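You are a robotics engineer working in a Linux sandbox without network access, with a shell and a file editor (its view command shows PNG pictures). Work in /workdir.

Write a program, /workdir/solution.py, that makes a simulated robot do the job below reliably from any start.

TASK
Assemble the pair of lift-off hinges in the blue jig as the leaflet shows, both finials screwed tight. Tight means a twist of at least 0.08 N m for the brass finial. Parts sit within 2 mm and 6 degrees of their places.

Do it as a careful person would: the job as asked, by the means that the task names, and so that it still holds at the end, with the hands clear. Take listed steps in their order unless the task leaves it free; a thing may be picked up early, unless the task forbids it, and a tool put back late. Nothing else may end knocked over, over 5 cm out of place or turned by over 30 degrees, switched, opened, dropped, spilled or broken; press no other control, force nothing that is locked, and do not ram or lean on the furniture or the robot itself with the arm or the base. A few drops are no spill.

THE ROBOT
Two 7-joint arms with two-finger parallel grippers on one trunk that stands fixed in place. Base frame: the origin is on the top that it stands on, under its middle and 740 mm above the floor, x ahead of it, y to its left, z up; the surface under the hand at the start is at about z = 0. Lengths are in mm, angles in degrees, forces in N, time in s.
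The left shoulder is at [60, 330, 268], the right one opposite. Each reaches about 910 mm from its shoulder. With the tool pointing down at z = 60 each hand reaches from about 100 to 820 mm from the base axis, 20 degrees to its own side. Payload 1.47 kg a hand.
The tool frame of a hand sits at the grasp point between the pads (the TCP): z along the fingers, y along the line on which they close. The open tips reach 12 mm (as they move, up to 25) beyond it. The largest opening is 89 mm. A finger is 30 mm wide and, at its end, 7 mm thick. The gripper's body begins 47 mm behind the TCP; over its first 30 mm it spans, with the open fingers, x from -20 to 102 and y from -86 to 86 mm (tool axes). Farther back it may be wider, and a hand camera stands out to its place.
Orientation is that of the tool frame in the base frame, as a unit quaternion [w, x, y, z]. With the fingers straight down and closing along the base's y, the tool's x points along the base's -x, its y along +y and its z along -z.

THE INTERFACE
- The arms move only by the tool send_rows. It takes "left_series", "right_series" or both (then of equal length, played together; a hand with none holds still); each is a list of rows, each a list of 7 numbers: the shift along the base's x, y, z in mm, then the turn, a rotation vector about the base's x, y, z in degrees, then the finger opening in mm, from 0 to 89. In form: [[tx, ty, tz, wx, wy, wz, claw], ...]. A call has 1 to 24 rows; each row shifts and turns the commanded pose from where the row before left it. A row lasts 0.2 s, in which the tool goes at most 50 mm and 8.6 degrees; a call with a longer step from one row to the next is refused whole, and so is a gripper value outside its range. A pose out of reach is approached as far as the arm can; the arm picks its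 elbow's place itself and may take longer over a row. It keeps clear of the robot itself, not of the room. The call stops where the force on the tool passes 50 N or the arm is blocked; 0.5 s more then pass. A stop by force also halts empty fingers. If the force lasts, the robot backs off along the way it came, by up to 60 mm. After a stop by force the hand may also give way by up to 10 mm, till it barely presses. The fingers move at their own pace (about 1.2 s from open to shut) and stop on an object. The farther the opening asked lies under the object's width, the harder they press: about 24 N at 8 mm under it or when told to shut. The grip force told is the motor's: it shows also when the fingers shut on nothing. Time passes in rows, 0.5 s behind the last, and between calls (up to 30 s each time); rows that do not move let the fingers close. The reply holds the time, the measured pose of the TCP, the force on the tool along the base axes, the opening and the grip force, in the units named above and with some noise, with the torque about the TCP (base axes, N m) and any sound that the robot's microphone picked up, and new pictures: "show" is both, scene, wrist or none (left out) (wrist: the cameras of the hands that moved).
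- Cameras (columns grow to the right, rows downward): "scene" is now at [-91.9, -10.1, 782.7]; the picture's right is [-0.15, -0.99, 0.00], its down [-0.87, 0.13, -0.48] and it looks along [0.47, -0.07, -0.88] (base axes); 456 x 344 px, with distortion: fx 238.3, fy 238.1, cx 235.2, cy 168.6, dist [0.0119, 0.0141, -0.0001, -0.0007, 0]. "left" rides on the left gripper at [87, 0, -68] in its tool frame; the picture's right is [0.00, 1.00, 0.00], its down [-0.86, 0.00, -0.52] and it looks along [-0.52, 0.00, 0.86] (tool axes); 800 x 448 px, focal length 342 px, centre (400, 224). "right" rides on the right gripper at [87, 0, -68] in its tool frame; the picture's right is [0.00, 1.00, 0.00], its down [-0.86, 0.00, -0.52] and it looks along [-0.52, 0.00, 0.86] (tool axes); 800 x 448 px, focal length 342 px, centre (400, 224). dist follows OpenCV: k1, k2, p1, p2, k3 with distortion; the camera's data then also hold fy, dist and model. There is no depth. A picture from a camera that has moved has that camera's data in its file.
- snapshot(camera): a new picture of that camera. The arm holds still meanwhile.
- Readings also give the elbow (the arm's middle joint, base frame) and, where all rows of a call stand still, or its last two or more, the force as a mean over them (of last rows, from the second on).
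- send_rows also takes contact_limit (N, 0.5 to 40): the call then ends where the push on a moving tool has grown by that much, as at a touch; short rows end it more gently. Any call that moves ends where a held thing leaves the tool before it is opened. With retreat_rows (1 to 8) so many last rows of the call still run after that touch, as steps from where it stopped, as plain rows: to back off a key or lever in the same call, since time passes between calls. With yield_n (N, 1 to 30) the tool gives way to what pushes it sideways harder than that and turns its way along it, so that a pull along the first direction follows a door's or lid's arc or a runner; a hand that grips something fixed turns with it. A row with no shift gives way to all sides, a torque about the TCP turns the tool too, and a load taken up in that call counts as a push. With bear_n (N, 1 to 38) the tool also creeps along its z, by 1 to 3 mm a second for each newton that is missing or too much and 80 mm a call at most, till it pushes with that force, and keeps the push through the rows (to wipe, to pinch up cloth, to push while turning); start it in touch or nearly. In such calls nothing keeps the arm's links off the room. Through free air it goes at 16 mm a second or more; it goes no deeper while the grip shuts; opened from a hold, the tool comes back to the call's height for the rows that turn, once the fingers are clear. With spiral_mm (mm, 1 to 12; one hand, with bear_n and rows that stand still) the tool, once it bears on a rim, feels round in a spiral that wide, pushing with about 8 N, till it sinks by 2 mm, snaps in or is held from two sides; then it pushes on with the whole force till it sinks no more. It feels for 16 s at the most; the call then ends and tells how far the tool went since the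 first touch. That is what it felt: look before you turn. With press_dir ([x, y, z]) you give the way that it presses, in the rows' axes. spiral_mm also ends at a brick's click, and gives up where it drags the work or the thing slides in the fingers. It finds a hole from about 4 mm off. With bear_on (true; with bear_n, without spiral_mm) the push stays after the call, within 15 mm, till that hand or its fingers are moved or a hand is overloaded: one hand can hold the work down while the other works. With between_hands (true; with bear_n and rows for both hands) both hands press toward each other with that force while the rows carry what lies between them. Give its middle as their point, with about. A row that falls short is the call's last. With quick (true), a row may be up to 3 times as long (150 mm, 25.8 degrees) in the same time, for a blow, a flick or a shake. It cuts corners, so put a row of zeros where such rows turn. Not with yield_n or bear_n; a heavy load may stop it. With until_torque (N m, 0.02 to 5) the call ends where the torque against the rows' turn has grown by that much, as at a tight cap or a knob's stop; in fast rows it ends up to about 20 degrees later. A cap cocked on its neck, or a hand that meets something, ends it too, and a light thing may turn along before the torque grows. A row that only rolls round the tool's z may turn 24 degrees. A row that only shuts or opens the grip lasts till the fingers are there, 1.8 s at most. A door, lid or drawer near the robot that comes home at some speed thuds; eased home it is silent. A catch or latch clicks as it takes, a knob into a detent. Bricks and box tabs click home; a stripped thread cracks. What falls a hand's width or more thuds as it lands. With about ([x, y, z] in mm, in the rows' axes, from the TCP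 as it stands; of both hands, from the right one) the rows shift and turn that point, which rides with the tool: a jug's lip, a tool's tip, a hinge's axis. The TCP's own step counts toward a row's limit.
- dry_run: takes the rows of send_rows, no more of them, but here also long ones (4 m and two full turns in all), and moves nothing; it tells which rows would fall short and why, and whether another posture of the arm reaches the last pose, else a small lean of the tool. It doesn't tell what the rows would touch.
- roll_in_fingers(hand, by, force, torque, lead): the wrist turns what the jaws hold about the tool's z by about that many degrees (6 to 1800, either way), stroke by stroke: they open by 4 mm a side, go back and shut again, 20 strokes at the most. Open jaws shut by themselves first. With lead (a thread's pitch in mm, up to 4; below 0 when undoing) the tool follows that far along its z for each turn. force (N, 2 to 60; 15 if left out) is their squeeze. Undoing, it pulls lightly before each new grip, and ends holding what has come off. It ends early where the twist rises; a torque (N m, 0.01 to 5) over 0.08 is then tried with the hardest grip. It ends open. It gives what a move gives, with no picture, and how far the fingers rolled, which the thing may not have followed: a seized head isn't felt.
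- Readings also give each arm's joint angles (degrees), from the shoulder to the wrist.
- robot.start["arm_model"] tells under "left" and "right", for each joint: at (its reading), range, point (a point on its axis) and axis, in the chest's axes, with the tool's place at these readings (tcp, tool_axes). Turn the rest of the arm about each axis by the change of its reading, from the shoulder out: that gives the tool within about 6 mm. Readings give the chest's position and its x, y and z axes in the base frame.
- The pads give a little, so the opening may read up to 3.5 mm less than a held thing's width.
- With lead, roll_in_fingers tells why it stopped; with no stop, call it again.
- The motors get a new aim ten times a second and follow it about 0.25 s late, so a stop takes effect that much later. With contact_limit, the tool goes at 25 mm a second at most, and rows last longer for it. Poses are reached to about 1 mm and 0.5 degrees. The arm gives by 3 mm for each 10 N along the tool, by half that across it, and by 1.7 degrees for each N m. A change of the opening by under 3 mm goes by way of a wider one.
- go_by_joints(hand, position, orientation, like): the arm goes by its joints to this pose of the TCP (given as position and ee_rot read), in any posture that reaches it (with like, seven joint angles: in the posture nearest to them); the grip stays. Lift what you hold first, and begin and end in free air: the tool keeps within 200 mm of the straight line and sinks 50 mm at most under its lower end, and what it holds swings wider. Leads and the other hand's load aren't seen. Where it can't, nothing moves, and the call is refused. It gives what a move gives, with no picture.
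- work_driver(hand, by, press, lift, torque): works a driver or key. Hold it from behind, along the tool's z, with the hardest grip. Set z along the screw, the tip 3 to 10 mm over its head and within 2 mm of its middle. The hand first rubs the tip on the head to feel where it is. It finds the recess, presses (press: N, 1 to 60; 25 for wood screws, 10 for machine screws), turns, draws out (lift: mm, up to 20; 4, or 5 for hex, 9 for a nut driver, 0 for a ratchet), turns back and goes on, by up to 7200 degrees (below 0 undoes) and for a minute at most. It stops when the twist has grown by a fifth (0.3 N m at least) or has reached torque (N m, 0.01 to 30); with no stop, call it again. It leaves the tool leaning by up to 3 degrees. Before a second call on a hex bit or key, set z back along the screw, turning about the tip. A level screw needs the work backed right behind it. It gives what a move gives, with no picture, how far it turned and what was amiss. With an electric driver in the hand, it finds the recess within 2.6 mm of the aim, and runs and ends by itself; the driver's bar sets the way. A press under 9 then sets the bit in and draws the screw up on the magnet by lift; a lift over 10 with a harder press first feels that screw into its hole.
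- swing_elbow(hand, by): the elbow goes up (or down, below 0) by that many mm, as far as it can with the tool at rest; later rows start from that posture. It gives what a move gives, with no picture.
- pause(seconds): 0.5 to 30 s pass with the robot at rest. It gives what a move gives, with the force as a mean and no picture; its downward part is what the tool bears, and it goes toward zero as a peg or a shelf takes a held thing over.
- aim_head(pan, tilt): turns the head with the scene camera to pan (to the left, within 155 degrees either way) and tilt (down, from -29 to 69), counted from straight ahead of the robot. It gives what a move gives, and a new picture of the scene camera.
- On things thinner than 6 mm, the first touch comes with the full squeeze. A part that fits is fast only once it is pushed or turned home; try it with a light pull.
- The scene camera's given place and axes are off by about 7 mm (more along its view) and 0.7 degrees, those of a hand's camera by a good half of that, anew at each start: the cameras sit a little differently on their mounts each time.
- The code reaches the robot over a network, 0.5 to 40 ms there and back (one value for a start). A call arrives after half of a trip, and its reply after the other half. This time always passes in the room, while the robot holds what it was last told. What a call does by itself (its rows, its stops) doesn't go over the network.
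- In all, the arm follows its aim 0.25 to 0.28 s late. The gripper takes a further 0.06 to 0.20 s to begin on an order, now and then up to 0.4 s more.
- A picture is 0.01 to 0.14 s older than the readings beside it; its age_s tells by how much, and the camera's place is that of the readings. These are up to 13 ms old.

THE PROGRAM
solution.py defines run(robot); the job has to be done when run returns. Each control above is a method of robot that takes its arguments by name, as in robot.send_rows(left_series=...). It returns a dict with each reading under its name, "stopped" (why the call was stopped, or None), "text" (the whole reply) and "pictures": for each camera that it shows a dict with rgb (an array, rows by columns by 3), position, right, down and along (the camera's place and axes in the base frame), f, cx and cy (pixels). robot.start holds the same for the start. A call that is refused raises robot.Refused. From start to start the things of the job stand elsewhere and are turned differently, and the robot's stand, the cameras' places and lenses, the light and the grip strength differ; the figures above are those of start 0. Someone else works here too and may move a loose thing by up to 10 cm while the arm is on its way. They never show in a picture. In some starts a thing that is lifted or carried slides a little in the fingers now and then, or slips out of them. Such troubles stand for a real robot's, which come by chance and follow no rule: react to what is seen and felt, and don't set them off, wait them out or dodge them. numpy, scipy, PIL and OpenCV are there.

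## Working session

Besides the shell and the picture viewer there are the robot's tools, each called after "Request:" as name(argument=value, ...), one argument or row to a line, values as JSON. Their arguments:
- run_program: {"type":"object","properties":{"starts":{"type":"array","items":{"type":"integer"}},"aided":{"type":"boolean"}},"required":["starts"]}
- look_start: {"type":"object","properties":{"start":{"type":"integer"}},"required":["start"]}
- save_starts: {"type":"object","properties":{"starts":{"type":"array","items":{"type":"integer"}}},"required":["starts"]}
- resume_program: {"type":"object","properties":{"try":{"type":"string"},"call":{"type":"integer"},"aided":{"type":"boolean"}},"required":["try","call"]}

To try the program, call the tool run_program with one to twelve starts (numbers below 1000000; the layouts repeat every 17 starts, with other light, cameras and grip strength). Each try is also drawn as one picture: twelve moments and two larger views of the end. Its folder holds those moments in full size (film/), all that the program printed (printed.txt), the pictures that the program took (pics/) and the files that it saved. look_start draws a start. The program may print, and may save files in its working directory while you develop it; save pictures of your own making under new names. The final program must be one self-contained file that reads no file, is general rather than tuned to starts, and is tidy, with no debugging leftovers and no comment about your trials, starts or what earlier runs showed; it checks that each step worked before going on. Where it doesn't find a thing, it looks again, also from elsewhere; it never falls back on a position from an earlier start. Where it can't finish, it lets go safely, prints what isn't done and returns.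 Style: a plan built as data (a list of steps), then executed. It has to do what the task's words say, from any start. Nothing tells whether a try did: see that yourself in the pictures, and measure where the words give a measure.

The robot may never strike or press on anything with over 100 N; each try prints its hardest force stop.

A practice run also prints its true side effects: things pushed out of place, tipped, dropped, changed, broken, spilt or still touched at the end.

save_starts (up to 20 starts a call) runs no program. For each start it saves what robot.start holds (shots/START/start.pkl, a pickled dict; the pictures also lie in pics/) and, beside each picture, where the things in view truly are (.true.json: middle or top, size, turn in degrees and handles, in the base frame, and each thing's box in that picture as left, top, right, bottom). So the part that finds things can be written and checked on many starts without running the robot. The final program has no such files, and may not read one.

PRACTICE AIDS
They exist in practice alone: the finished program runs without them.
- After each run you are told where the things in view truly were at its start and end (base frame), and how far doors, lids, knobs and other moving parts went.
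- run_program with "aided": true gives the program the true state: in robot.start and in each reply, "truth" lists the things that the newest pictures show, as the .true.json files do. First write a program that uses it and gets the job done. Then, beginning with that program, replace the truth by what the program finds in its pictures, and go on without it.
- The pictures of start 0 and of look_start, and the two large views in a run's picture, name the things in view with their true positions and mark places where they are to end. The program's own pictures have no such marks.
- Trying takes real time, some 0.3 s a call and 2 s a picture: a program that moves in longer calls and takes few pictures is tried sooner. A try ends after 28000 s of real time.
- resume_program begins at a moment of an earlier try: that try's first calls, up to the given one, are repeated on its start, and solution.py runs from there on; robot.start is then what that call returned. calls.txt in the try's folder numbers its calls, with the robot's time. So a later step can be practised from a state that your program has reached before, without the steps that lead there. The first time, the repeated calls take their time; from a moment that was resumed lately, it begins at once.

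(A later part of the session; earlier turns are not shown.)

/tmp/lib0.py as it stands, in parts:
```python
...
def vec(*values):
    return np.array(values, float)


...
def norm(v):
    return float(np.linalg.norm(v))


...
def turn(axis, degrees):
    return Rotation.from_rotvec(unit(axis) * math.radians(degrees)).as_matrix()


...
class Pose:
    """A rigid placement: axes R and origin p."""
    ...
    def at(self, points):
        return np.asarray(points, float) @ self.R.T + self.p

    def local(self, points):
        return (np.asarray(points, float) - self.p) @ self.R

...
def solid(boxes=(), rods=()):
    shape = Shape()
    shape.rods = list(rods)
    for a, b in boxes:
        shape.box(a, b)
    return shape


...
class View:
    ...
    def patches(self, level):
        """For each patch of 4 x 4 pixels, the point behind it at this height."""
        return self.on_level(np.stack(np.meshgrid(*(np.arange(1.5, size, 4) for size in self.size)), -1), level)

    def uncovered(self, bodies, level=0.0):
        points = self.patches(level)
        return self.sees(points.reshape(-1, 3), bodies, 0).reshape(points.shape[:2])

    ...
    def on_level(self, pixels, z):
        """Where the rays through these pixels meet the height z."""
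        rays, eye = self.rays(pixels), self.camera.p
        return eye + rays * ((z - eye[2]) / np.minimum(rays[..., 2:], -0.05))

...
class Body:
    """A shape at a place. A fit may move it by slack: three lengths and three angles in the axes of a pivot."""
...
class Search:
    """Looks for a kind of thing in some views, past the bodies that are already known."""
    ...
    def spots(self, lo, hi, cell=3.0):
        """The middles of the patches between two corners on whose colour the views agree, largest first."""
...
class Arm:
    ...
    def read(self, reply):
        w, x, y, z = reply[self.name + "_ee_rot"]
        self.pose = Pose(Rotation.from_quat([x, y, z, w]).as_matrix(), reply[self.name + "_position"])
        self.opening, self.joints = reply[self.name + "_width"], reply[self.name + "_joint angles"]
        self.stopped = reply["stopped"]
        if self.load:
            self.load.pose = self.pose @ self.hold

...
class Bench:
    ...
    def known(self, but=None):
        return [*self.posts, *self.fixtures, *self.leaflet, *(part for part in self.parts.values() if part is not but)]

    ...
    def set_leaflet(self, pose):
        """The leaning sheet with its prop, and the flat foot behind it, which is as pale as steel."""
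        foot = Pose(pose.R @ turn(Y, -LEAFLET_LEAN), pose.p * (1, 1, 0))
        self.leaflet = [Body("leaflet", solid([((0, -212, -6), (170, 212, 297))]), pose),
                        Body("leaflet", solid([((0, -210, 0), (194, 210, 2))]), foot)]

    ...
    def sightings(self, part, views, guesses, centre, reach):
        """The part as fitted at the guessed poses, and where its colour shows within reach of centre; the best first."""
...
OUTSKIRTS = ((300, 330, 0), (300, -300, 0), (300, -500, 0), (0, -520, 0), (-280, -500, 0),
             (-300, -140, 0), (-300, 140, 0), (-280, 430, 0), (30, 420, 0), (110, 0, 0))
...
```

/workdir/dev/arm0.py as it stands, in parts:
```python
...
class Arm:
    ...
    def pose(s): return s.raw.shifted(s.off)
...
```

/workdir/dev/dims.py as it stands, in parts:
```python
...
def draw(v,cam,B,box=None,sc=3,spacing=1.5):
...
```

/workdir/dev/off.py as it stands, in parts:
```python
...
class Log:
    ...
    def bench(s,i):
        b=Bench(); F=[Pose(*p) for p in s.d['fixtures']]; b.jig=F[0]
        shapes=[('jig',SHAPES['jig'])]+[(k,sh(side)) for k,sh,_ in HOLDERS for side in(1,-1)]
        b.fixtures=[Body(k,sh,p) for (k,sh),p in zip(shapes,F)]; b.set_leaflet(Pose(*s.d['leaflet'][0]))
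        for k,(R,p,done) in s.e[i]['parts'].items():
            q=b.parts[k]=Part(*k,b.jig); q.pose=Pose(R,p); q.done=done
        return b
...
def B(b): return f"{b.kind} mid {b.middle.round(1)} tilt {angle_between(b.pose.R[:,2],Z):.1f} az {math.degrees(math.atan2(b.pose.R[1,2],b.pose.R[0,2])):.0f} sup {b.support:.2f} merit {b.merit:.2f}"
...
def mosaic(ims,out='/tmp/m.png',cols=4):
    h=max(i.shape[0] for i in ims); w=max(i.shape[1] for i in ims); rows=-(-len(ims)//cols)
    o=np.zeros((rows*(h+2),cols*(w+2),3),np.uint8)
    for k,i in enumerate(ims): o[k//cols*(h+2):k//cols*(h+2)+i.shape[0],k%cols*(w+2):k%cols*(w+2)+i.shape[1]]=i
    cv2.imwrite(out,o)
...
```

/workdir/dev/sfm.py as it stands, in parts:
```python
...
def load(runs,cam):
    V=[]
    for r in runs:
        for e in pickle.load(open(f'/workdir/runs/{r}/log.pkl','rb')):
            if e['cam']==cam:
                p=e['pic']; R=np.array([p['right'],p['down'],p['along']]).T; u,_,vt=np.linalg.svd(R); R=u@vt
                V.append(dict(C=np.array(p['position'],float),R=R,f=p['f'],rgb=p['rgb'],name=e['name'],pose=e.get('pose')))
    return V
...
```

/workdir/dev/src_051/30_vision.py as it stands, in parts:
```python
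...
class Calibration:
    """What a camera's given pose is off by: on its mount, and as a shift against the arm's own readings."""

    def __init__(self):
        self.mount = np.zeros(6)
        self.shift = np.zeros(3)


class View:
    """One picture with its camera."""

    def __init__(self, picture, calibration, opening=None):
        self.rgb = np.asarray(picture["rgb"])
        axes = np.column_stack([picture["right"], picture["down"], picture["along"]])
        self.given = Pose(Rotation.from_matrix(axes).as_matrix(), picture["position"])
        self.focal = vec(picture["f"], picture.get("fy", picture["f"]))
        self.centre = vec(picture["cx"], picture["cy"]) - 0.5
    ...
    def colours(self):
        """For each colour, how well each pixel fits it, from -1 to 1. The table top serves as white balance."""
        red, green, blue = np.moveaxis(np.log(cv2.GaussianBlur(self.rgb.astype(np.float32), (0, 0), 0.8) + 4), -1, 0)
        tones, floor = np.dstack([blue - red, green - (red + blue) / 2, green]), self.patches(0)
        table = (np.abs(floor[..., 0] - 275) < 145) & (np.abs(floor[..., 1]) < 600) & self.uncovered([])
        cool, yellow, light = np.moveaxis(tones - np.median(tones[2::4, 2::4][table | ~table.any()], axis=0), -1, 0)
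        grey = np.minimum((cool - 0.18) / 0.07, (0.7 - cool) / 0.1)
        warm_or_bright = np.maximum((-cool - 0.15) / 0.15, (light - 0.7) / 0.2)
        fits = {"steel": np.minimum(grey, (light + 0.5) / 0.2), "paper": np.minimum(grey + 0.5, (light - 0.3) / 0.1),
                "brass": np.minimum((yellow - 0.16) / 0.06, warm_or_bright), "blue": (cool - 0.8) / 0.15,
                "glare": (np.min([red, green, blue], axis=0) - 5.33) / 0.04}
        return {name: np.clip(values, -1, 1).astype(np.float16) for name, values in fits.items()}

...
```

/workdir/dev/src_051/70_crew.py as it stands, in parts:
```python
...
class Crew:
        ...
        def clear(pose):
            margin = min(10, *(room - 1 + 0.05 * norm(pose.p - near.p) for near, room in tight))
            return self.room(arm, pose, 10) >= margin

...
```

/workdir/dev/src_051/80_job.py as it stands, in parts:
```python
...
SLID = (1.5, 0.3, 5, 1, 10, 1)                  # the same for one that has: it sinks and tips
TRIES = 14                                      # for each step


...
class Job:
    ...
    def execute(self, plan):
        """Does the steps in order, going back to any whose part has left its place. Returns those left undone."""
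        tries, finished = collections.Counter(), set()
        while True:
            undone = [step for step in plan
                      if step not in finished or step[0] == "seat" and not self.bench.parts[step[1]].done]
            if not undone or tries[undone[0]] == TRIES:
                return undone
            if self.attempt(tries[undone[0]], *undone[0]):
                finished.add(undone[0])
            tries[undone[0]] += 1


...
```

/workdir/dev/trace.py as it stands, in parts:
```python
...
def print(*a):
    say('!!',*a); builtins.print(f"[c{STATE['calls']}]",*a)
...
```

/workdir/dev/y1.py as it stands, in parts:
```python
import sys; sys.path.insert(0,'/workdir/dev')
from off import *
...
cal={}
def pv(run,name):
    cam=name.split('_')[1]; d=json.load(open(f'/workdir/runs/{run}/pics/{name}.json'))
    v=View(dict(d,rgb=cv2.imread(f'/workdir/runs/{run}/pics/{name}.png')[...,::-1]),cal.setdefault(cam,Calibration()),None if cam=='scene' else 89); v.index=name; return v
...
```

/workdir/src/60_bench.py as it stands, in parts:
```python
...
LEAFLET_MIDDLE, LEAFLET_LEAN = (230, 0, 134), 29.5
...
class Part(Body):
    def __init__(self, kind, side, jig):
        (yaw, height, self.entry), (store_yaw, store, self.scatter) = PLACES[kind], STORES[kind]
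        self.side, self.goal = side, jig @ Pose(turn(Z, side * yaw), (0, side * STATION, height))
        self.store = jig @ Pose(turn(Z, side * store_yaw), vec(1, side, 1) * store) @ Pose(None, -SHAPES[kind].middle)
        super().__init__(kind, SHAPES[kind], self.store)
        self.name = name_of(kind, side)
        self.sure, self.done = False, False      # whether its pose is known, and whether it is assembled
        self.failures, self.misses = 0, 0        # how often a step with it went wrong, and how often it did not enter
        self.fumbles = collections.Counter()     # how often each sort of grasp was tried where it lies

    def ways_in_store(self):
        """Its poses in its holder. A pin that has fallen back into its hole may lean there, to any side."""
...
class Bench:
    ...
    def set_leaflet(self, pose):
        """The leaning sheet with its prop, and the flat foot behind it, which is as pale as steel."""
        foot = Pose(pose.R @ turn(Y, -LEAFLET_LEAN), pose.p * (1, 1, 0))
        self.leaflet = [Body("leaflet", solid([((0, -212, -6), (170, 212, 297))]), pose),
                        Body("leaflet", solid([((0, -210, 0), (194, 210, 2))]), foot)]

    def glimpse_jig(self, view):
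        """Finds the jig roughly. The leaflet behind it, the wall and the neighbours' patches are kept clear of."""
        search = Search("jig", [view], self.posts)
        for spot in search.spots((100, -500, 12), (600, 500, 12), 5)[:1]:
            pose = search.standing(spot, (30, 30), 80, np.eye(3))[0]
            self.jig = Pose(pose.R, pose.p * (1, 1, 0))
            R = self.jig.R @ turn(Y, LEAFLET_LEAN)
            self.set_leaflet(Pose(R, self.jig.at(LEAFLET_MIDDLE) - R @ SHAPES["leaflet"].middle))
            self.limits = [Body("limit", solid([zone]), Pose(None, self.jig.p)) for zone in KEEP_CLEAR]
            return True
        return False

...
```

```bash
cd /workdir; cat src/70_crew.py; ls runs | tail -30; ls runs/052_start159/pics | wc -l; cat runs/052_start159/printed.txt | head -30
```

```text
# ---------------------------------------------------------------- both arms: getting about, and looking

# The views over one half of the patch: the point looked at from the jig, the TCP's height, its yaw and its lean.
OVERVIEW = (((-40, 300), 280, 90, 25), ((-10, 130), 175, 50, 12), ((-30, 230), 170, 135, 10),
            ((-70, 200), 280, 180, 15), ((-50, 60), 260, 215, 15), ((-20, 300), 190, 255, 20))
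# What is looked at, from the jig, when a part has left the patch.
OUTSKIRTS = ((300, 330, 0), (300, -300, 0), (300, -500, 0), (0, -520, 0), (-280, -500, 0),
             (-300, -140, 0), (-300, 140, 0), (-280, 430, 0), (30, 420, 0), (110, 0, 0))


def viewpoint(target, R, height):
    """The tool's pose, with these axes and at this height, from which its camera looks at target."""
    sight, eye = R @ MOUNT.R @ vec(0, -0.15, 1), R @ MOUNT.p
    return Pose(R, target - eye + sight * (height + eye[2] - target[2]) / sight[2])


def hidden_share(part, eye, screens):
    points = part.pose.at(part.shape.skin[0][:30])
    return np.any([body.shape.hides(body.pose.local(points), body.pose.local(eye)) for body in screens], axis=0).mean()


class Crew:
    def __init__(self, robot, bench):
        self.robot, self.bench = robot, bench
        self.arms = [Arm(robot, name) for name in HANDS]

    def other(self, arm):
        return self.arms[arm is self.arms[0]]

    def holder(self, part):
        return next((arm for arm in self.arms if arm.load is part), None)

    def room(self, arm, pose, enough=15.0):
        """How far the hand and its load would stay from everything else."""
        others = [*self.bench.obstacles(arm.load), self.other(arm).hand]
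        return min(body.room(others, enough) for body in arm.bodies(pose))

    def raised(self, arm, pose):
        """The pose, lifted till hand and load pass over all that stands on the table."""
        tops = [part.heights.max() for part in self.bench.parts.values() if not self.holder(part)]
        lowest = min(body.heights.min() for body in arm.bodies(pose))
        return pose.shifted(max(max([110, *tops]) + 18 - lowest, 0) * Z)

    def route(self, arm, goal, beyond=()):
        """Rows that go up, over and down to goal, from where the arm can also reach the poses beyond; or None."""
        start, end = self.raised(arm, arm.aim), self.raised(arm, goal)
        hub, tight = vec(300, arm.side * 130, 290), ((start, self.room(arm, start)), (end, max(self.room(arm, end), 3)))

        def clear(pose):
            margin = min(10, *(room - 1 + 0.05 * norm(pose.p - near.p) for near, room in tight))
            return self.room(arm, pose, 10) >= margin

        for vias, other_way in itertools.product(([], [Pose(start.R, hub), Pose(end.R, hub)]), (False, True)):
            legs = [start, *vias, end, goal, *beyond]
            up, over, down, further = (arm.sweep(legs[:count], other_way=other_way)
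                                       for count in (1, 2 + len(vias), 3 + len(vias), None))
            if all(map(clear, over[len(up):])) and arm.can_follow(further):
                return down
        return None

    def rise(self, arm):
        """Lifts the hand over everything, where its fingers can move freely."""
        above = self.raised(arm, arm.aim)
        if above.p[2] > arm.aim.p[2] + 3:
            arm.move(above, 25)

    def ready(self, arm):
        """Lifts the hand; empty fingers open, out of the camera's sight."""
        self.rise(arm)
        if not arm.load and arm.claw < 85:
            arm.grip(89)

    def park(self, arm):
        """Takes the hand up and out to its side, and eases the arm there."""
        outward = np.clip(430 + arm.side * self.bench.jig.p[1], 380, 520)
        place = Pose(attitude(arm.side * 90), (280, arm.side * outward, 320))
        if norm(arm.aim.step_to(place)) > 30:
            self.ready(arm)
            arm.follow(self.route(arm, place) or arm.sweep([arm.aim.shifted(max(300 - arm.aim.p[2], 0) * Z)]))
        if norm(arm.aim.step_to(place)) > 30 or np.abs(np.subtract(arm.joints, EASY_JOINTS)).max() > 60:
            arm.unwind(place)

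    def make_way_for(self, arm):
        if not self.other(arm).load:
            self.park(self.other(arm))

    def reach_for(self, options):
        """The rows to the first of the options (arm, goal, poses beyond, ...) that can be reached, and that option."""
        for option in itertools.islice(options, 40):
            arm, goal, beyond = option[:3]
            self.make_way_for(arm)
            rows = self.route(arm, goal, beyond)
            if rows:
                return rows, option
        raise Stuck("no arm finds a way there")

    def scene(self):
        """Pictures of the head's camera: as it stands, and then turned to other sides."""
        yield View(self.robot.snapshot(camera="scene")["pictures"]["scene"], Calibration())
        for pan in (0, 25, -25):
            yield View(self.robot.aim_head(pan=pan, tilt=58)["pictures"]["scene"], Calibration())

    def overview(self, veer=0.0):
        views = []
        for arm in self.arms:
            self.park(self.other(arm))
            self.ready(arm)
            for (x, y), height, yaw, lean in OVERVIEW:
                target = self.bench.jig.at((x, y * arm.side, 10))
                pose = viewpoint(target, attitude((yaw - veer) * arm.side, lean), height)
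                rows = self.route(arm, pose.shifted(max(200 - norm(arm.wrist(pose)[:2]), 0) * X))
                if rows:
                    arm.follow(rows)
                    views.append(arm.look())
        return views

    def look_round(self, part, distance=150):
        """Three views of the place where the part is thought to be, from different sides."""
        target, known = part.middle, self.bench.known(part)
        arm = min(self.arms, key=lambda arm: norm(arm.wrist(Pose(DOWN, target))) + 0.1 * norm(arm.aim.p - target))
        self.make_way_for(arm)
        self.ready(arm)
        options, views = [], []
        for yaw, lean, height in itertools.product(range(0, 360, 30), (-15, 0, 20), (100, 165, 230)):
            pose = viewpoint(target, attitude(yaw, lean), height)
            eye = pose.at(MOUNT.p)
            cost = arm.strain(pose) + abs(norm(eye - target) - distance) / 120 + 2 * hidden_share(part, eye, known)
            options.append((cost, pose, eye - target))

        def rank(option):
            return option[0] + sum(max(2 - angle_between(option[2], view.camera.p - target) / 22, 0) for view in views)

        for _ in range(3):
            options.sort(key=rank)
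            rows, _ = self.reach_for((arm, pose, []) for _, pose, _ in options if self.room(arm, pose) >= 15)
            arm.follow(rows)
            views.append(arm.look())
        return views

    def side_poses(self, holder):
        """Poses from which the other hand sees a held part, best along the line on which the fingers shut."""
        arm, part, options = self.other(holder), holder.load, []
        screens = [holder.hand, *(body for body in self.bench.known(part) if body.gap(part.middle) < 120)]
        own_sight = unit(holder.pose.at(MOUNT.p) - part.middle)
        stances = itertools.product(range(0, 360, 20), (45, 60), range(0, 360, 45), (140, 180, 215))
        for bearing, slope, roll, distance in stances:
            R = turn(Z, bearing) @ turn(Y, slope) @ attitude(roll)
            pose = Pose(R, part.middle - R @ (55, 0, distance))
            cost, eye = arm.strain(pose), pose.at(MOUNT.p)
            if cost < 1.2:
                sight = unit(eye - part.middle)
                cost += 3 * hidden_share(part, eye, screens)
                cost += (sight @ own_sight) ** 2 - 0.6 * abs(sight @ holder.pose.R[:, 1])
                options.append((cost + distance / 200 + 0.2 * part.failures * RANDOM.random(), pose))
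        return (pose for _, pose in sorted(options, key=lambda option: option[0]) if self.room(arm, pose) >= 15)

    def side_view(self, holder):
        arm = self.other(holder)
        self.ready(arm)
        arm.follow(self.reach_for((arm, pose, []) for pose in self.side_poses(holder))[0])
        view = arm.look()
        self.park(arm)
        return view

    def find(self, part):
        """Looks for a part where it was last, all over the patch, wherever it can have rolled, and at its station."""
        last = part.pose
        part.sure = (self.find_near(part, 130) or self.find_on_patch(part, 0) or self.find_afar(part)
                     or self.find_at_station(part) or self.find_on_patch(part, 25))
        if not part.sure:
            part.pose = last
            raise Trouble(f"the {part.name} is nowhere to be seen")

    def find_on_patch(self, part, veer):
        return self.follow_up(part, self.bench.sightings(part, self.overview(veer), [part.store], part.middle, 1000))

    def find_afar(self, part):
        for spot in sorted(self.bench.jig.at(OUTSKIRTS), key=lambda spot: norm(spot - part.middle)):
            with contextlib.suppress(Stuck):
                views = self.look_round(part.moved(Pose(None, spot)), 280)
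                if self.follow_up(part, self.bench.sightings(part, views, [], spot, 200)):
                    return True
        return False

    def find_at_station(self, part):
        part.pose = part.goal
        return self.find_near(part, 40)

    def follow_up(self, part, sightings):
        """Looks closely at the likeliest sightings, till one of them is the part."""
        for body in sightings[:3]:
            part.pose = body.pose
            if body.merit > 0.7 * CONVINCING and self.find_near(part, 40):
                return True
        return False

    def find_near(self, part, reach):
        try:
            views, guesses = self.look_round(part), [part.pose]
        except Stuck:
            return False
        if norm((part.pose.p - part.goal.p)[:2]) < 30:
            aside = self.bench.measure_hinge(part.side, views, [part])
            guesses += [part.goal.shifted(aside + height * Z) for height in range(0, min(part.entry, 18) + 1, 4)]
        if norm((part.pose.p - part.store.p)[:2]) < 30 and not part.scatter:
            guesses += part.ways_in_store()
        return self.bench.recognise(part, views, guesses, part.middle, reach)
044_start84
044_start90
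045_start118
045_start121
045_start124
045_start126
045_start129
045_start131
046_start107
047_start107
048_start140
048_start141
048_start142
048_start143
048_start144
048_start145
049_start107
050_start142
051_start142
051_start150
051_start151
051_start152
051_start153
051_start154
052_start155
052_start156
052_start157
052_start158
052_start159
052_start160
1518
make_room: the left door leaf has slipped out of the left hand
make_room: the left door leaf is not where it was
make_room: the left door leaf is nowhere to be seen
make_room: the left door leaf is nowhere to be seen
make_room: the left door leaf is nowhere to be seen
make_room: the left door leaf is nowhere to be seen
make_room: the left door leaf is nowhere to be seen
make_room: the left door leaf is nowhere to be seen
make_room: the left door leaf is nowhere to be seen
make_room: the left door leaf is nowhere to be seen
make_room: the left door leaf is nowhere to be seen
make_room: the left door leaf is nowhere to be seen
make_room: the left door leaf is nowhere to be seen
make_room: the left door leaf is nowhere to be seen
Not done: make_room left door leaf, make_room right door leaf, seat left frame leaf, seat right frame leaf, seat left pin, seat right pin, seat left ring, seat right ring, seat left door leaf, seat right door leaf, screw left finial, screw right finial, check left finial, check right finial
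```

```bash
cd /workdir; cat dev/off.py | head -80; ls runs/052_start159/pics | grep png | head -80 | tr '\n' ' '
```

```text
import os,sys,pickle,time,glob
os.system(f'cd /workdir; cat src/[1-9]*.py > /tmp/lib{os.getpid()}.tmp; mv /tmp/lib{os.getpid()}.tmp /tmp/lib0.py'); sys.path.insert(0,'/tmp'); sys.dont_write_bytecode=True
from lib0 import *
np.set_printoptions(suppress=True, precision=2, linewidth=200)
class Log:
    def __init__(s,run):
        s.d=pickle.load(open(f'/workdir/runs/{run}/log.pkl','rb')); s.cals={}; s.cache={}; s.e=s.d['views']
    def view(s,i):
        if i not in s.cache:
            e=s.e[i]; c=s.cals.setdefault(e['cam'],Calibration()); c.shift=e['shift']; c.mount=e['mount']
            s.cache[i]=View(dict(e['pic'],rgb=cv2.imdecode(e['png'],1)),c,e['opening']); s.cache[i].index=i
        return s.cache[i]
    def views(s,*I): return [s.view(i) for i in I]
    def bench(s,i):
        b=Bench(); F=[Pose(*p) for p in s.d['fixtures']]; b.jig=F[0]
        shapes=[('jig',SHAPES['jig'])]+[(k,sh(side)) for k,sh,_ in HOLDERS for side in(1,-1)]
        b.fixtures=[Body(k,sh,p) for (k,sh),p in zip(shapes,F)]; b.set_leaflet(Pose(*s.d['leaflet'][0]))
        for k,(R,p,done) in s.e[i]['parts'].items():
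            q=b.parts[k]=Part(*k,b.jig); q.pose=Pose(R,p); q.done=done
        return b
    def arms(s,i):
        return [(Pose(R,p),w,l and (l[0],l[1],Pose(l[2],l[3]),l[4])) for R,p,w,l in s.e[i]['arms']]
def B(b): return f"{b.kind} mid {b.middle.round(1)} tilt {angle_between(b.pose.R[:,2],Z):.1f} az {math.degrees(math.atan2(b.pose.R[1,2],b.pose.R[0,2])):.0f} sup {b.support:.2f} merit {b.merit:.2f}"
def P(p): return f"{np.round(p.p,1)} r{np.round(to_rotvec(p.R),1)}"
def draw(v,bodies,scale=1,im=None,col=(0,255,0),others=()):
    if im is None: im=cv2.resize(np.ascontiguousarray((255*(v.rgb[...,::-1]/255.)**0.7).astype(np.uint8)),None,fx=scale,fy=scale,interpolation=cv2.INTER_CUBIC)
    for b in bodies:
        p,_=b.shape.outline(b.pose.local(v.camera.p),1.5); p=b.pose.at(p); p=p[v.sees(p,[*bodies,*others])]
        for q in (v.project(p)+.5)*scale: im[int(q[1]),int(q[0])]=col
    return im
def crop(v,bodies,size=160,scale=2,at=None,others=()):
    im=draw(v,bodies,scale,others=others); c=v.project(bodies[0].middle if at is None else at)*scale
    return cv2.getRectSubPix(im,(size*scale,size*scale),(float(int(c[0])),float(int(c[1]))))
def mosaic(ims,out='/tmp/m.png',cols=4):
    h=max(i.shape[0] for i in ims); w=max(i.shape[1] for i in ims); rows=-(-len(ims)//cols)
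    o=np.zeros((rows*(h+2),cols*(w+2),3),np.uint8)
    for k,i in enumerate(ims): o[k//cols*(h+2):k//cols*(h+2)+i.shape[0],k%cols*(w+2):k%cols*(w+2)+i.shape[1]]=i
    cv2.imwrite(out,o)
def plan_view(bodies,centre,half=110,scale=3,extra=()):
    im=np.full((2*half*scale,2*half*scale,3),255,np.uint8)
    def px(p): return ((np.c_[centre[1]-p[:,1],centre[0]-p[:,0]]+half)*scale).astype(int)
    for b,col in [(b,None) for b in bodies]+list(extra):
        sh=b.shape
        if col is None:
            for lo,hi in sh.boxes:
                c=b.pose.at([(x,y,z) for x in(lo[0],hi[0]) for y in(lo[1],hi[1]) for z in(lo[2],hi[2])]); g=int(max(230-c[:,2].max()*4,60))
                h=cv2.convexHull(px(c)); cv2.fillConvexPoly(im,h,(g,g,g)); cv2.polylines(im,[h],True,(0,0,0))
        if col is not None or sh.rods:
            p=b.pose.at(sh.probes); p=p[p[:,2]<(45 if b.kind=='hand' else 400)]
            for q in px(p): cv2.circle(im,tuple(map(int,q)),1,col or (0,0,0),-1)
    return im
000_left.png 000_right.png 000_scene.png 007_scene.png 012_left.png 016_left.png 019_left.png 023_left.png 026_left.png 029_left.png 036_right.png 039_right.png 043_right.png 046_right.png 049_right.png 053_right.png 063_left.png 080_left.png 083_left.png 088_left.png 094_left.png 1001_left.png 1006_right.png 1009_right.png 100_left.png 1013_right.png 1016_right.png 1019_right.png 1022_right.png 1027_left.png 1031_left.png 1036_left.png 1039_left.png 103_left.png 1042_left.png 1045_left.png 1050_left.png 1053_left.png 1057_left.png 1060_left.png 1063_left.png 1066_left.png 1073_right.png 1076_right.png 1079_right.png 107_left.png 1082_right.png 1085_right.png 1088_right.png 1092_right.png 1095_right.png 1098_right.png 1104_left.png 1107_left.png 110_left.png 1110_left.png 1116_right.png 1119_right.png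 1123_right.png 1127_right.png 1130_right.png 1133_right.png 1136_right.png 1139_right.png 113_left.png 1143_right.png 1148_left.png 1151_left.png 1155_left.png 1162_right.png 1165_right.png 1168_right.png 116_left.png 1173_right.png 1176_right.png 1179_right.png 1186_left.png 1189_left.png 1192_left.png 1199_right.png 
```

```bash
cd /workdir; cat > dev/z1.py <<'E'
import sys; sys.path.insert(0,'/workdir/dev')
from y1 import *
run=sys.argv[1]; hi=int(sys.argv[2])
names=sorted((n[:-4] for n in os.listdir(f'/workdir/runs/{run}/pics') if n.endswith('png')),key=lambda n:int(n.split('_')[0]))
for n in names:
    if int(n.split('_')[0])>hi or 'left' not in n: continue
    v=pv(run,n)
    red, green, blue = np.moveaxis(np.log(cv2.GaussianBlur(v.rgb.astype(np.float32), (0, 0), 0.8) + 4), -1, 0)
    tones, floor = np.dstack([blue - red, green - (red + blue) / 2, green])[2::4,2::4], v.patches(0)
    u=v.uncovered([])
    t = (np.abs(floor[..., 0] - 275) < 145) & (np.abs(floor[..., 1]) < 600) & u
    w = (np.abs(floor[..., 0] - 400) < 270) & (np.abs(floor[..., 1]) < 600) & u
    print(n, '%.2f'%t.mean(), np.median(tones[t|~t.any()],axis=0), '%.2f'%w.mean(), np.median(tones[w|~w.any()],axis=0))
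E
python3 dev/z1.py 052_start159 300
```

```text
000_left 0.33 [-0.46  0.05  4.18] 0.69 [-0.47  0.05  4.27]
012_left 0.33 [-0.52  0.06  4.05] 0.56 [-0.52  0.06  4.06]
016_left 0.53 [-0.53  0.05  4.06] 0.81 [-0.51  0.05  4.11]
019_left 0.58 [-0.51  0.06  4.13] 0.74 [-0.53  0.06  4.12]
023_left 0.62 [-0.48  0.05  4.25] 0.62 [-0.48  0.05  4.25]
026_left 0.49 [-0.47  0.05  4.2 ] 0.64 [-0.46  0.04  4.23]
029_left 0.42 [-0.5   0.05  4.2 ] 0.70 [-0.5   0.05  4.21]
063_left 0.64 [-0.48  0.05  4.17] 0.87 [-0.5   0.05  4.17]
080_left 0.49 [-0.5   0.06  4.05] 0.88 [-0.53  0.06  4.08]
083_left 0.41 [-0.42  0.04  4.22] 0.81 [-0.44  0.05  4.16]
088_left 0.38 [-0.56  0.06  4.02] 0.76 [-0.56  0.07  4.03]
094_left 0.47 [-0.5   0.05  4.13] 0.78 [-0.45  0.05  4.21]
100_left 0.32 [-0.52  0.06  4.05] 0.56 [-0.52  0.06  4.06]
103_left 0.52 [-0.52  0.06  4.09] 0.81 [-0.51  0.05  4.15]
107_left 0.57 [-0.51  0.06  4.1 ] 0.74 [-0.53  0.06  4.1 ]
110_left 0.61 [-0.5   0.05  4.08] 0.63 [-0.5   0.05  4.08]
113_left 0.48 [-0.48  0.05  4.22] 0.65 [-0.46  0.04  4.25]
116_left 0.42 [-0.53  0.06  4.  ] 0.71 [-0.52  0.06  4.02]
146_left 0.42 [-0.54  0.06  4.1 ] 0.73 [-0.54  0.06  4.12]
150_left 0.55 [-0.45  0.05  4.16] 0.65 [-0.44  0.04  4.19]
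153_left 0.38 [-0.42  0.04  4.19] 0.66 [-0.4   0.04  4.22]
159_left 0.32 [-0.52  0.06  3.98] 0.55 [-0.53  0.06  3.99]
162_left 0.51 [-0.52  0.05  4.11] 0.80 [-0.51  0.05  4.16]
165_left 0.56 [-0.51  0.05  4.18] 0.74 [-0.53  0.06  4.17]
169_left 0.61 [-0.49  0.05  4.21] 0.63 [-0.49  0.05  4.21]
172_left 0.48 [-0.48  0.05  4.17] 0.65 [-0.47  0.04  4.2 ]
175_left 0.41 [-0.51  0.06  4.11] 0.71 [-0.51  0.05  4.11]
204_left 0.08 [-0.48  0.05  4.13] 0.55 [-0.47  0.06  4.21]
207_left 0.12 [-0.29  0.03  4.25] 0.40 [-0.32  0.04  4.32]
211_left 0.00 [-0.15  0.05  3.84] 0.36 [-0.54  0.06  4.06]
215_left 0.38 [-0.42  0.05  4.07] 0.58 [-0.44  0.05  4.11]
218_left 0.26 [-0.55  0.06  4.05] 0.48 [-0.56  0.06  4.04]
223_left 0.31 [-0.4   0.04  4.27] 0.56 [-0.44  0.04  4.2 ]
231_left 0.45 [-0.57  0.07  4.1 ] 0.47 [-0.57  0.07  4.1 ]
235_left 0.27 [-0.44  0.04  4.15] 0.27 [-0.44  0.04  4.15]
242_left 0.63 [-0.56  0.06  3.96] 0.64 [-0.56  0.06  3.96]
263_left 0.17 [-0.57  0.07  4.05] 0.17 [-0.57  0.07  4.05]
266_left 0.27 [-0.44  0.04  4.24] 0.27 [-0.44  0.04  4.24]
269_left 0.09 [-0.52  0.06  4.16] 0.09 [-0.52  0.06  4.16]
```

```bash
cd /workdir; python3 - <<'E'
import re
p='src/30_vision.py'; s=open(p).read()
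s=s.replace('''        self.shift = np.zeros(3)

''','''        self.shift = np.zeros(3)
        self.table_tones = []

    def balance(self, tones, table):
        """The table's tones: in this picture or, if that shows little of it, as the camera has seen them before."""
        if table.mean() < 0.15 and self.table_tones:
            return np.median(self.table_tones, axis=0)
        self.table_tones.append(np.median(tones[table | ~table.any()], axis=0))
        return self.table_tones[-1]

''',1)
s=s.replace('''tones - np.median(tones[2::4, 2::4][table | ~table.any()], axis=0), -1, 0)''','''tones - self.calibration.balance(tones[2::4, 2::4], table), -1, 0)''')
s=s.replace('''"""What a camera's given pose is off by: on its mount, and as a shift against the arm's own readings."""''','''"""What a camera is off by: on its mount, as a shift against the arm's own readings, and in its colours."""''')
open(p,'w').write(s)
E
cat > dev/z2.py <<'E'
import sys; sys.path.insert(0,'/workdir/dev')
from y1 import *
b,c,names=pickle.load(open('/tmp/b159.pkl','rb')); cal.update(c); run='052_start159'
for k in cal.values(): k.table_tones=[]
for n in '012 016 019 023 026 029'.split(): pv(run,n+'_left').colours
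for n in '036 039 043 046 049 053'.split(): pv(run,n+'_right').colours
part=b.parts['door leaf',1]; spot=b.jig.at(OUTSKIRTS[0]); b.set_leaflet(b.leaflet[0].pose)
names=sorted((n[:-4] for n in os.listdir(f'/workdir/runs/{run}/pics') if n.endswith('png')),key=lambda n:int(n.split('_')[0]))
first=pv(run,'204_left').given.p
idx=[i for i,n in enumerate(names) if 'left' in n and norm(vec(*json.load(open(f'/workdir/runs/{run}/pics/{n}.json'))['position'])-first)<5]
print([names[i] for i in idx])
ims=[]
for i in idx[:3]:
    V=[pv(run,n) for n in names[i:i+3]]
    print('spots',np.round(Search(part.kind,V,b.known(part)).spots((430,10,3),(710,350,51))))
    S=b.sightings(part,V,[],spot,200); print([B(x) for x in S[:3]])
s=Search(part.kind,V,b.known(part))
g=lambda a:cv2.cvtColor((127+127*a.astype(np.float32)).astype(np.uint8),cv2.COLOR_GRAY2BGR)
for v,m in zip(V,s.maps):
    ims+=[cv2.resize(x,None,fx=.7,fy=.7,interpolation=cv2.INTER_AREA) for x in (draw(v,S[:1]),g(m))]
mosaic(ims,cols=2)
E
time python3 dev/z2.py
```

```text
['204_left']
spots [[615. 164.  20.]
 [442.  31.  38.]]
['door leaf mid [607.4 165.1  45. ] tilt 157.2 az 122 sup 0.22 merit 0.15', 'door leaf mid [450.1  52.1  43. ] tilt 59.4 az -137 sup 0.13 merit 0.12', 'door leaf mid [467.   83.7  99.6] tilt 133.1 az 131 sup 0.27 merit 0.08']
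real	0m5.893s
user	0m5.661s
sys	0m0.249s
```

View /tmp/m.png

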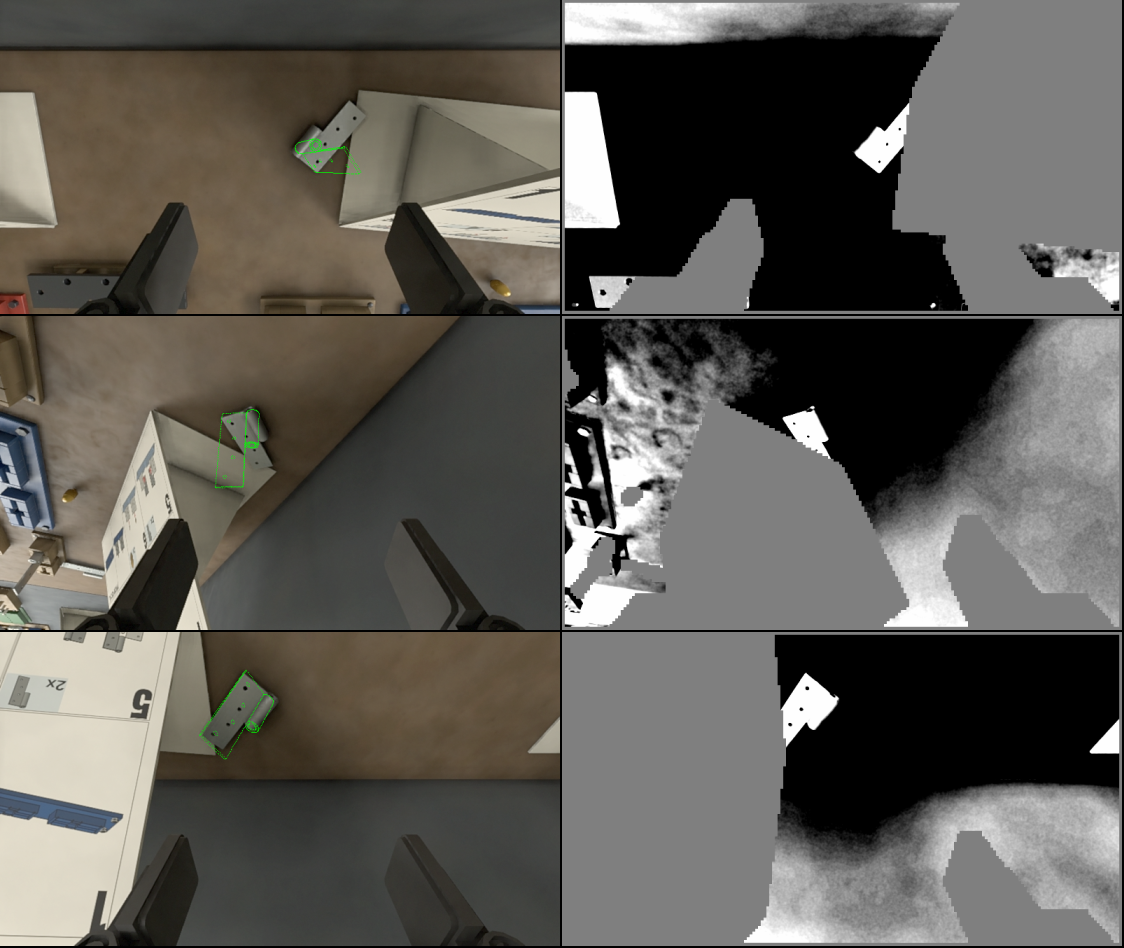

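```bash
cd /workdir; cat > dev/z3.py <<'E'
import sys; sys.path.insert(0,'/workdir/dev')
from y1 import *
b,c,names=pickle.load(open('/tmp/b159.pkl','rb')); cal.update(c); run='052_start159'
b.set_leaflet(b.leaflet[0].pose); F=b.leaflet[1].pose
v=pv(run,'204_left')
print(F.local(v.on_level(np.array([(420,105),(403,205),(358,91),(340,225)])/0.7,2)))
v=pv(run,'207_left')
print(F.local(v.on_level((np.array([(168,463),(245,500),(275,472),(153,411)])-(0,316))/0.7,2)))
print(b.jig.p, F.p)
E
python3 dev/z3.py; sed -n 70,153p src/40_search.py; grep -n "leaflet" src/20_shapes.py; grep -n "def solid" -A14 src/*.py
```

```text
[[183.49 119.74   2.03]
 [ 42.33 115.74   2.04]
 [193.35 204.76   2.06]
 [  2.45 201.35   2.07]]
[[ 48.25 120.82   2.04]
 [191.45 109.76   2.03]
 [194.18 201.82   2.06]
 [  4.24 201.78   2.07]]
[ 330.17 -119.47    0.  ] [475.11 -70.33   0.  ]
        return self.climb(turns, middle + offsets, vec(*np.multiply(reach, 0.15), 0, 0, 0, 0.2 * yaws), 5)

    def judge(self, pose, reaches=(4, 2, 2), slack=FREE):
        """The thing fitted to the edges from this pose on, with a merit that is near 1 where it really lies."""
        body = Body(self.kind, self.shape, pose, slack, Pose(None, pose.at(self.shape.middle)))
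        fit([body], self.views, reaches, self.near, spacing=1.5)
        beside = np.outer((0, 10, -10), unit(np.cross(Z, body.pose.R[:, 2]) + 1e-6 * X))
        totals, sizes = self.cover(np.stack([body.pose.R] * 3), body.middle + beside)
        fill, *fills_beside = totals / (sizes + 0.01)
        body.merit, body.cover = body.support * (3 + fill) / 4, max(totals[0], sizes[0] / 2)
        if self.kind == "pin":      # its round sides melt into its shadow, but it stands out as a stripe
            body.merit = math.sqrt(body.support * max((fill - max(fills_beside)) / 2, 0.15))
        return body

    def confirm(self, pose, slack):
        """The same for a pose that is expected. Leaves and upright pins mirror what is round them: edges will do."""
        body = self.judge(pose, (7, 4, 2, 2), slack)
        if "leaf" in self.kind or self.kind == "pin" and pose.R[2, 2] ** 2 > 0.5:
            body.merit = max(body.merit, 0.85 * body.support)
        elif not self.mirrors:      # the known parts behind it do not count against it
            body.merit = max(body.merit, body.support * (3 + tint(body, self.views, self.near, "brass")) / 4)
        body.merit *= body.heights.min() > -4 and has_its_colour(body, self.views, self.near)
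        return body

    def level_under(self, points):
        """The height of the table, or of the highest top of a fixture, that is under one of the points."""
        tops = [round(hi[2] + 0.3) for body in self.near if body.kind in FIXTURES for lo, hi in body.shape.boxes
                if inside(body.pose.local(points), (*lo[:2], hi[2] - 4), (*hi[:2], math.inf)).any()]
        return max(tops, default=0)

    def at_rest(self, body):
        """A round part fitted anew as standing, and as lying, squarely on what is under it."""
        for axis in (Z, body.pose.R[:, 2] * (1, 1, 0) + 0.01 * X, -Z)[:2 + (self.kind == "finial")]:
            R = axes_from(axis, X)
            pose = Pose(R, body.middle - R @ self.shape.middle)
            points = pose.at(self.shape.probes)
            foot = points[points[:, 2] < points[:, 2].min() + 0.5]
            drop = foot[:, 2].min() - self.level_under((foot + foot.mean(axis=0)) / 2)
            if abs(drop) < 8:
                yield self.judge(pose.shifted(-drop * Z), slack=RESTING)

    def upright_under(self, spot):
        """A pin fitted as standing under a spot, which may be all that shows its colour. That takes two views."""
        body = self.confirm(Pose(None, (*spot[:2], self.level_under(spot[None]))), RESTING)
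        body.merit *= 0.85 * (len(self.views) > 1)
        return body

    def candidates(self, spot):
        """The thing fitted at a spot, from each of the distinct poses in which it covers most of its colour."""
        span, middle = self.shape.length, self.shape.middle
        turns = Rotation.random(1500, RANDOM).as_matrix()
        middles = spot + RANDOM.normal(size=(1500, 3)) * (1 + span / 40)
        middles[:, 2] -= self.mirrors * turns[:, 2, 2] ** 2 * RANDOM.uniform(0, span / 2, 1500)
        poses = self.climb(turns, middles, vec(*[2 + span / 20] * 3, 18, 18, 18))
        flips = [turn(axis, 180) for axis in ((X, Y, Z) if "leaf" in self.kind else [X] * (self.kind == "finial"))]
        poses[1:1] = [poses[0] @ Pose(flip, middle - flip @ middle) for flip in flips]
        axes, distinct = [0, 2] if "leaf" in self.kind else [2], []
        for pose in poses:
            if all(max(angle_between(pose.R[:, i], other.R[:, i]) for i in axes) > 25 for other in distinct):
                distinct.append(pose)
        return [self.judge(pose, (3 + span // 12, 3 + span // 30, 3, 2, 2)) for pose in distinct[:6]]

    def by_knuckle(self, spot):
        """A leaf fitted by way of its knuckle, round which the plate is swung till it meets edges."""
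        knuckle = max(Search("knuckle", self.views, self.known, spot).candidates(spot), key=lambda body: body.merit)
        behind = Pose(None, -np.mean(self.shape.rods[0][:2]) * Z)
        poses = [Pose(knuckle.pose.R @ turn(X, flip) @ turn(Z, spin), knuckle.middle) @ behind
                 for flip, spin in itertools.product((0, 180), range(0, 360, 15)) if knuckle.merit > 0.3]
        bodies = [self.judge(pose, (8, 4)) for pose in poses if pose.at(self.shape.probes)[:, 2].min() > -8]
        return [self.judge(body.pose, (5, 3, 2, 2)) for body in sorted(bodies, key=lambda body: -body.support)[:4]]

    def part_at(self, spot):
        """The likeliest way in which a part lies at this spot."""
        bodies, resting = self.candidates(spot), []
        if self.kind == "finial":
            bodies = [body for body in bodies if body.pose.R[2, 2] > -0.5] or bodies
        if "leaf" not in self.kind:
            resting = [rest for body in bodies for rest in self.at_rest(body)]
        elif max(body.merit for body in bodies) < 0.65:
            bodies += self.by_knuckle(spot)
        for body in bodies + resting:       # a part neither sinks into things, nor floats, nor rests on the robot
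            gap = min(body.room([other for other in self.near if other.kind != "robot"], 12), body.heights.min())
            body.merit *= np.interp(gap, (-5, -1.5, 4, 12), (0.3, 1, 1, 0.3)) * (body.room(self.near, 0) > -5 or 0.3)
        return max(bodies + resting, key=lambda body: body.merit * body.cover * (1.15 if body in resting else 1))
90:          "jig": jig_shape(), "leaflet": solid([((0, -210, 0), (1.5, 210, 297))])}
93:           "ring": "brass", "finial": "brass", "jig": "blue", "leaflet": "paper"}
src/20_shapes.py:80:def solid(boxes=(), rods=()):
src/20_shapes.py-81-    shape = Shape()
src/20_shapes.py-82-    shape.rods = list(rods)
src/20_shapes.py-83-    for a, b in boxes:
src/20_shapes.py-84-        shape.box(a, b)
src/20_shapes.py-85-    return shape
src/20_shapes.py-86-
src/20_shapes.py-87-
src/20_shapes.py-88-SHAPES = {"frame leaf": leaf_shape(0, 50, (38, 29)), "door leaf": leaf_shape(53, 40, (30, 22)),
src/20_shapes.py-89-          "knuckle": knuckle_shape(0), "pin": pin_shape(), "ring": ring_shape(), "finial": finial_shape(),
src/20_shapes.py-90-          "jig": jig_shape(), "leaflet": solid([((0, -210, 0), (1.5, 210, 297))])}
src/20_shapes.py-91-FIXTURES = ("jig", "rack", "block")
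src/20_shapes.py-92-COLOURS = {"frame leaf": "steel", "door leaf": "steel", "knuckle": "steel", "pin": "steel",
src/20_shapes.py-93-           "ring": "brass", "finial": "brass", "jig": "blue", "leaflet": "paper"}
src/20_shapes.py-94-
```

```bash
cd /workdir; python3 - <<'E'
p='src/60_bench.py'; s=open(p).read()
old=s[s.index('        """The leaning sheet with its prop'):s.index('    def glimpse_jig')]
new='''        """The leaning sheet with its props, and the flat foot behind it, which is as pale as steel."""
        sheet = solid([((0, -212, -6), (10, 212, 297)), ((0, -130, -6), (170, 130, 297))])
        level = Pose(pose.R @ turn(Y, -LEAFLET_LEAN), pose.p * (1, 1, 0))
        self.leaflet = [Body("leaflet", sheet, pose), Body("leaflet", solid([((0, -205, 0), (194, 205, 1))]), level)]

'''
open(p,'w').write(s.replace(old,new))
E
time python3 dev/z2.py
```

```text
['204_left']
spots [[618. 161.  20.]
 [442.  31.  38.]]
['door leaf mid [631.  153.8   6.6] tilt 90.1 az 141 sup 0.72 merit 0.70', 'door leaf mid [450.1  52.1  43. ] tilt 59.4 az -137 sup 0.13 merit 0.12']
real	0m4.106s
user	0m3.975s
sys	0m0.209s
```

View /tmp/m.png

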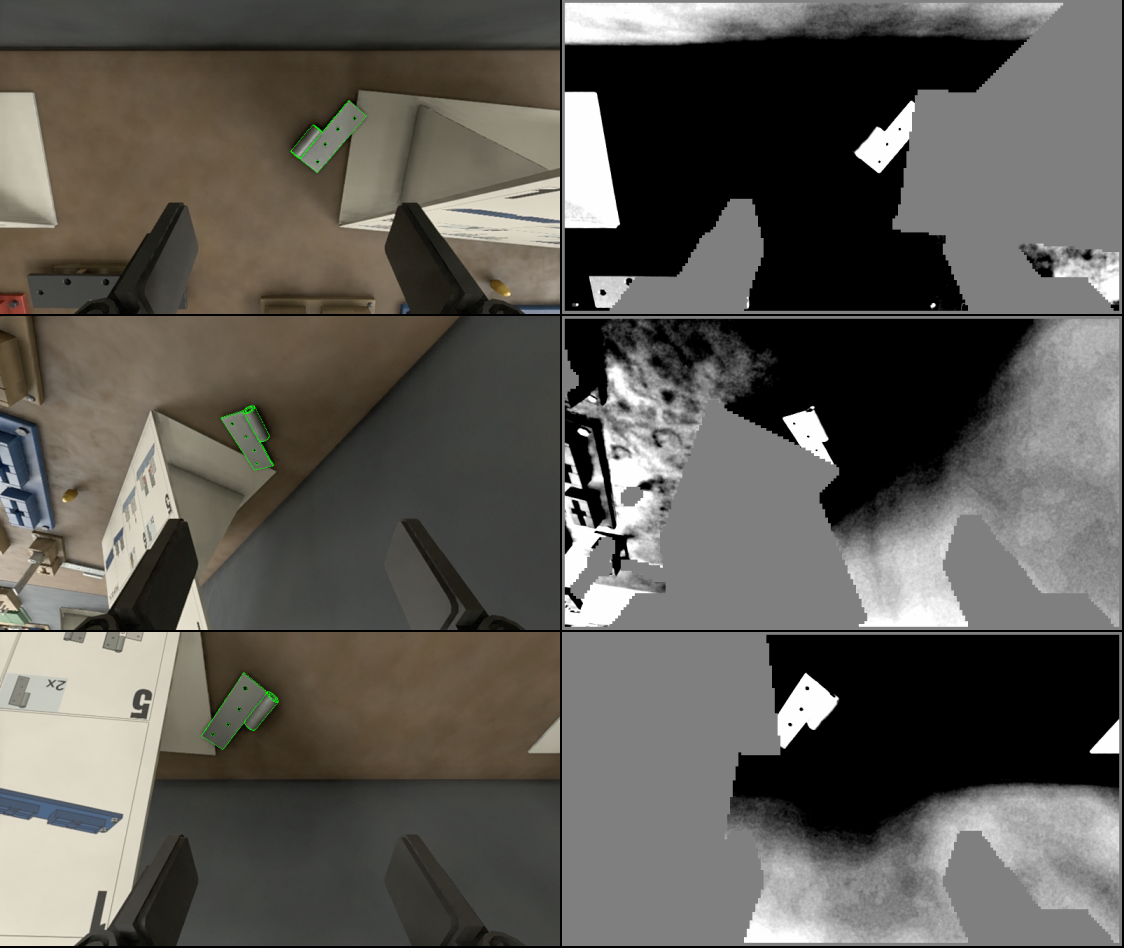

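```bash
cd /workdir; sed -n 55,100p runs/052_start159/calls.txt | cut -c1-150
```

```text
55 93.6 s send_rows
56 94.7 s send_rows
57 96.8 s send_rows
58 97.5 s send_rows
59 98.8 s send_rows
60 100.8 s send_rows
61 101.3 s dry_run
62 104.4 s send_rows
63 106.5 s send_rows
64 107.5 s send_rows
65 109.0 s send_rows
66 109.3 s dry_run
67 111.6 s send_rows
68 111.6 s snapshot
69 111.7 s dry_run
70 116.4 s send_rows
71 116.4 s snapshot
72 116.5 s dry_run
73 121.8 s send_rows
74 123.3 s send_rows
75 123.3 s snapshot
76 154.8 s send_rows
77 154.8 s dry_run
78 156.4 s send_rows
79 161.1 s send_rows
80 161.1 s snapshot
81 162.1 s send_rows
82 163.6 s send_rows
83 163.6 s dry_run
84 168.7 s send_rows
85 168.8 s snapshot
86 168.8 s dry_run
87 171.2 s send_rows
88 171.3 s snapshot
89 171.3 s dry_run
90 174.6 s send_rows
91 174.6 s snapshot
92 174.7 s dry_run
93 177.0 s send_rows
94 177.0 s snapshot
95 177.0 s dry_run
96 179.2 s send_rows
97 179.2 s snapshot
98 179.2 s dry_run
99 181.5 s send_rows
100 181.5 s snapshot
```

```bash
cd /workdir; python3 - <<'E'
def sub(p,a,b):
    s=open(p).read(); assert s.count(a)==1,(p,a); open(p,'w').write(s.replace(a,b))
sub('src/60_bench.py','''        self.fumbles = collections.Counter()     # how often each sort of grasp was tried where it lies
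''','''        self.fumbles = collections.Counter()     # how often each sort of grasp was tried where it lies
        self.searches = 0                        # how often in a row it was sought everywhere in vain
''')
sub('src/70_crew.py','''        if not part.sure:
            part.pose = last
''','''        part.searches = 0 if part.sure else part.searches + 1
        if not part.sure:
            part.pose = last
''')
sub('src/80_job.py','''TRIES = 14                                      # for each step
''','''TRIES, SEARCHES = 14, 3                         # for each step, and for a part that is lost
''')
sub('src/80_job.py','''            if not undone or tries[undone[0]] == TRIES:
''','''            lost = any(self.bench.parts[key].searches == SEARCHES for step in undone[:1] for key in step[1:])
            if not undone or lost or tries[undone[0]] == TRIES:
''')
E
python3 dev/lint.py; grep -n "Calibration\|\.leaflet" src/*.py
cat > dev/z4.py <<'E'
import sys; sys.path.insert(0,'/workdir/dev')
from y1 import *
for run in sys.argv[1:]:
    cal.clear()
    names=sorted((n[:-4] for n in os.listdir(f'/workdir/runs/{run}/pics') if n.endswith('png')),key=lambda n:int(n.split('_')[0]))
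    out=[];dev=[]
    for n in names[3:]:
        if 'scene' in n: continue
        v=pv(run,n)
        red, green, blue = np.moveaxis(np.log(v.rgb[2::4,2::4].astype(np.float32) + 4), -1, 0)
        tones, floor = np.dstack([blue - red, green - (red + blue) / 2, green]), v.patches(0)
        t = (np.abs(floor[..., 0] - 275) < 145) & (np.abs(floor[..., 1]) < 600) & v.uncovered([])
        own=np.median(tones[t|~t.any()],axis=0); new=v.calibration.balance(tones,t)
        if t.mean()<.15: out.append((n,round(t.mean(),2),(new-own).round(2).tolist()))
        else: dev.append(own-np.median(v.calibration.table_tones,axis=0))
    print(run,len(names),'spread',np.std(dev,axis=0),[(a,float(b),np.round(c,2)) for a,b,c in out])
E
time python3 dev/z4.py 051_start150 051_start151 051_start152 051_start153 052_start155 052_start157 052_start160
```

```text
unused ['run']
undefined set()
src/30_vision.py:8:class Calibration:
src/50_arm.py:35:        self.calibration, self.camera_gaps = Calibration(), []
src/60_bench.py:61:        self.jig, self.fixtures, self.leaflet, self.limits, self.parts = Pose(None, (300, 0, 0)), [], [], [], {}
src/60_bench.py:64:        return [*self.posts, *self.fixtures, *self.leaflet, *(part for part in self.parts.values() if part is not but)]
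src/60_bench.py:77:        self.leaflet = [Body("leaflet", sheet, pose), Body("leaflet", solid([((0, -205, 0), (194, 205, 1))]), level)]
src/70_crew.py:101:        yield View(self.robot.snapshot(camera="scene")["pictures"]["scene"], Calibration())
src/70_crew.py:103:            yield View(self.robot.aim_head(pan=pan, tilt=58)["pictures"]["scene"], Calibration())
051_start150 90 spread [0.07 0.01 0.13] [('313_right', 0.14, array([ 0.13, -0.02,  0.31]))]
051_start151 93 spread [0.06 0.01 0.12] []
051_start152 101 spread [0.05 0.01 0.15] [('329_right', 0.11, array([-0.03, -0.  , -0.03]))]
051_start153 86 spread [0.05 0.01 0.15] []
052_start155 143 spread [0.04 0.01 0.13] [('324_right', 0.06, array([ 0.13, -0.02,  0.12])), ('391_left', 0.12, array([-0.08,  0.01, -0.24])), ('395_left', 0.12, array([-0.08,  0.01, -0.2 ])), ('404_left', 0.1, array([-0.08,  0.01, -0.24]))]
052_start157 92 spread [0.06 0.01 0.1 ] [('299_right', 0.14, array([ 0.11, -0.02,  0.26])), ('414_left', 0.14, array([-0.1 ,  0.01, -0.23]))]
052_start160 127 spread [0.04 0.01 0.08] [('509_right', 0.13, array([ 0.07, -0.01,  0.04]))]
real	0m26.267s
user	0m24.007s
sys	0m1.194s
```

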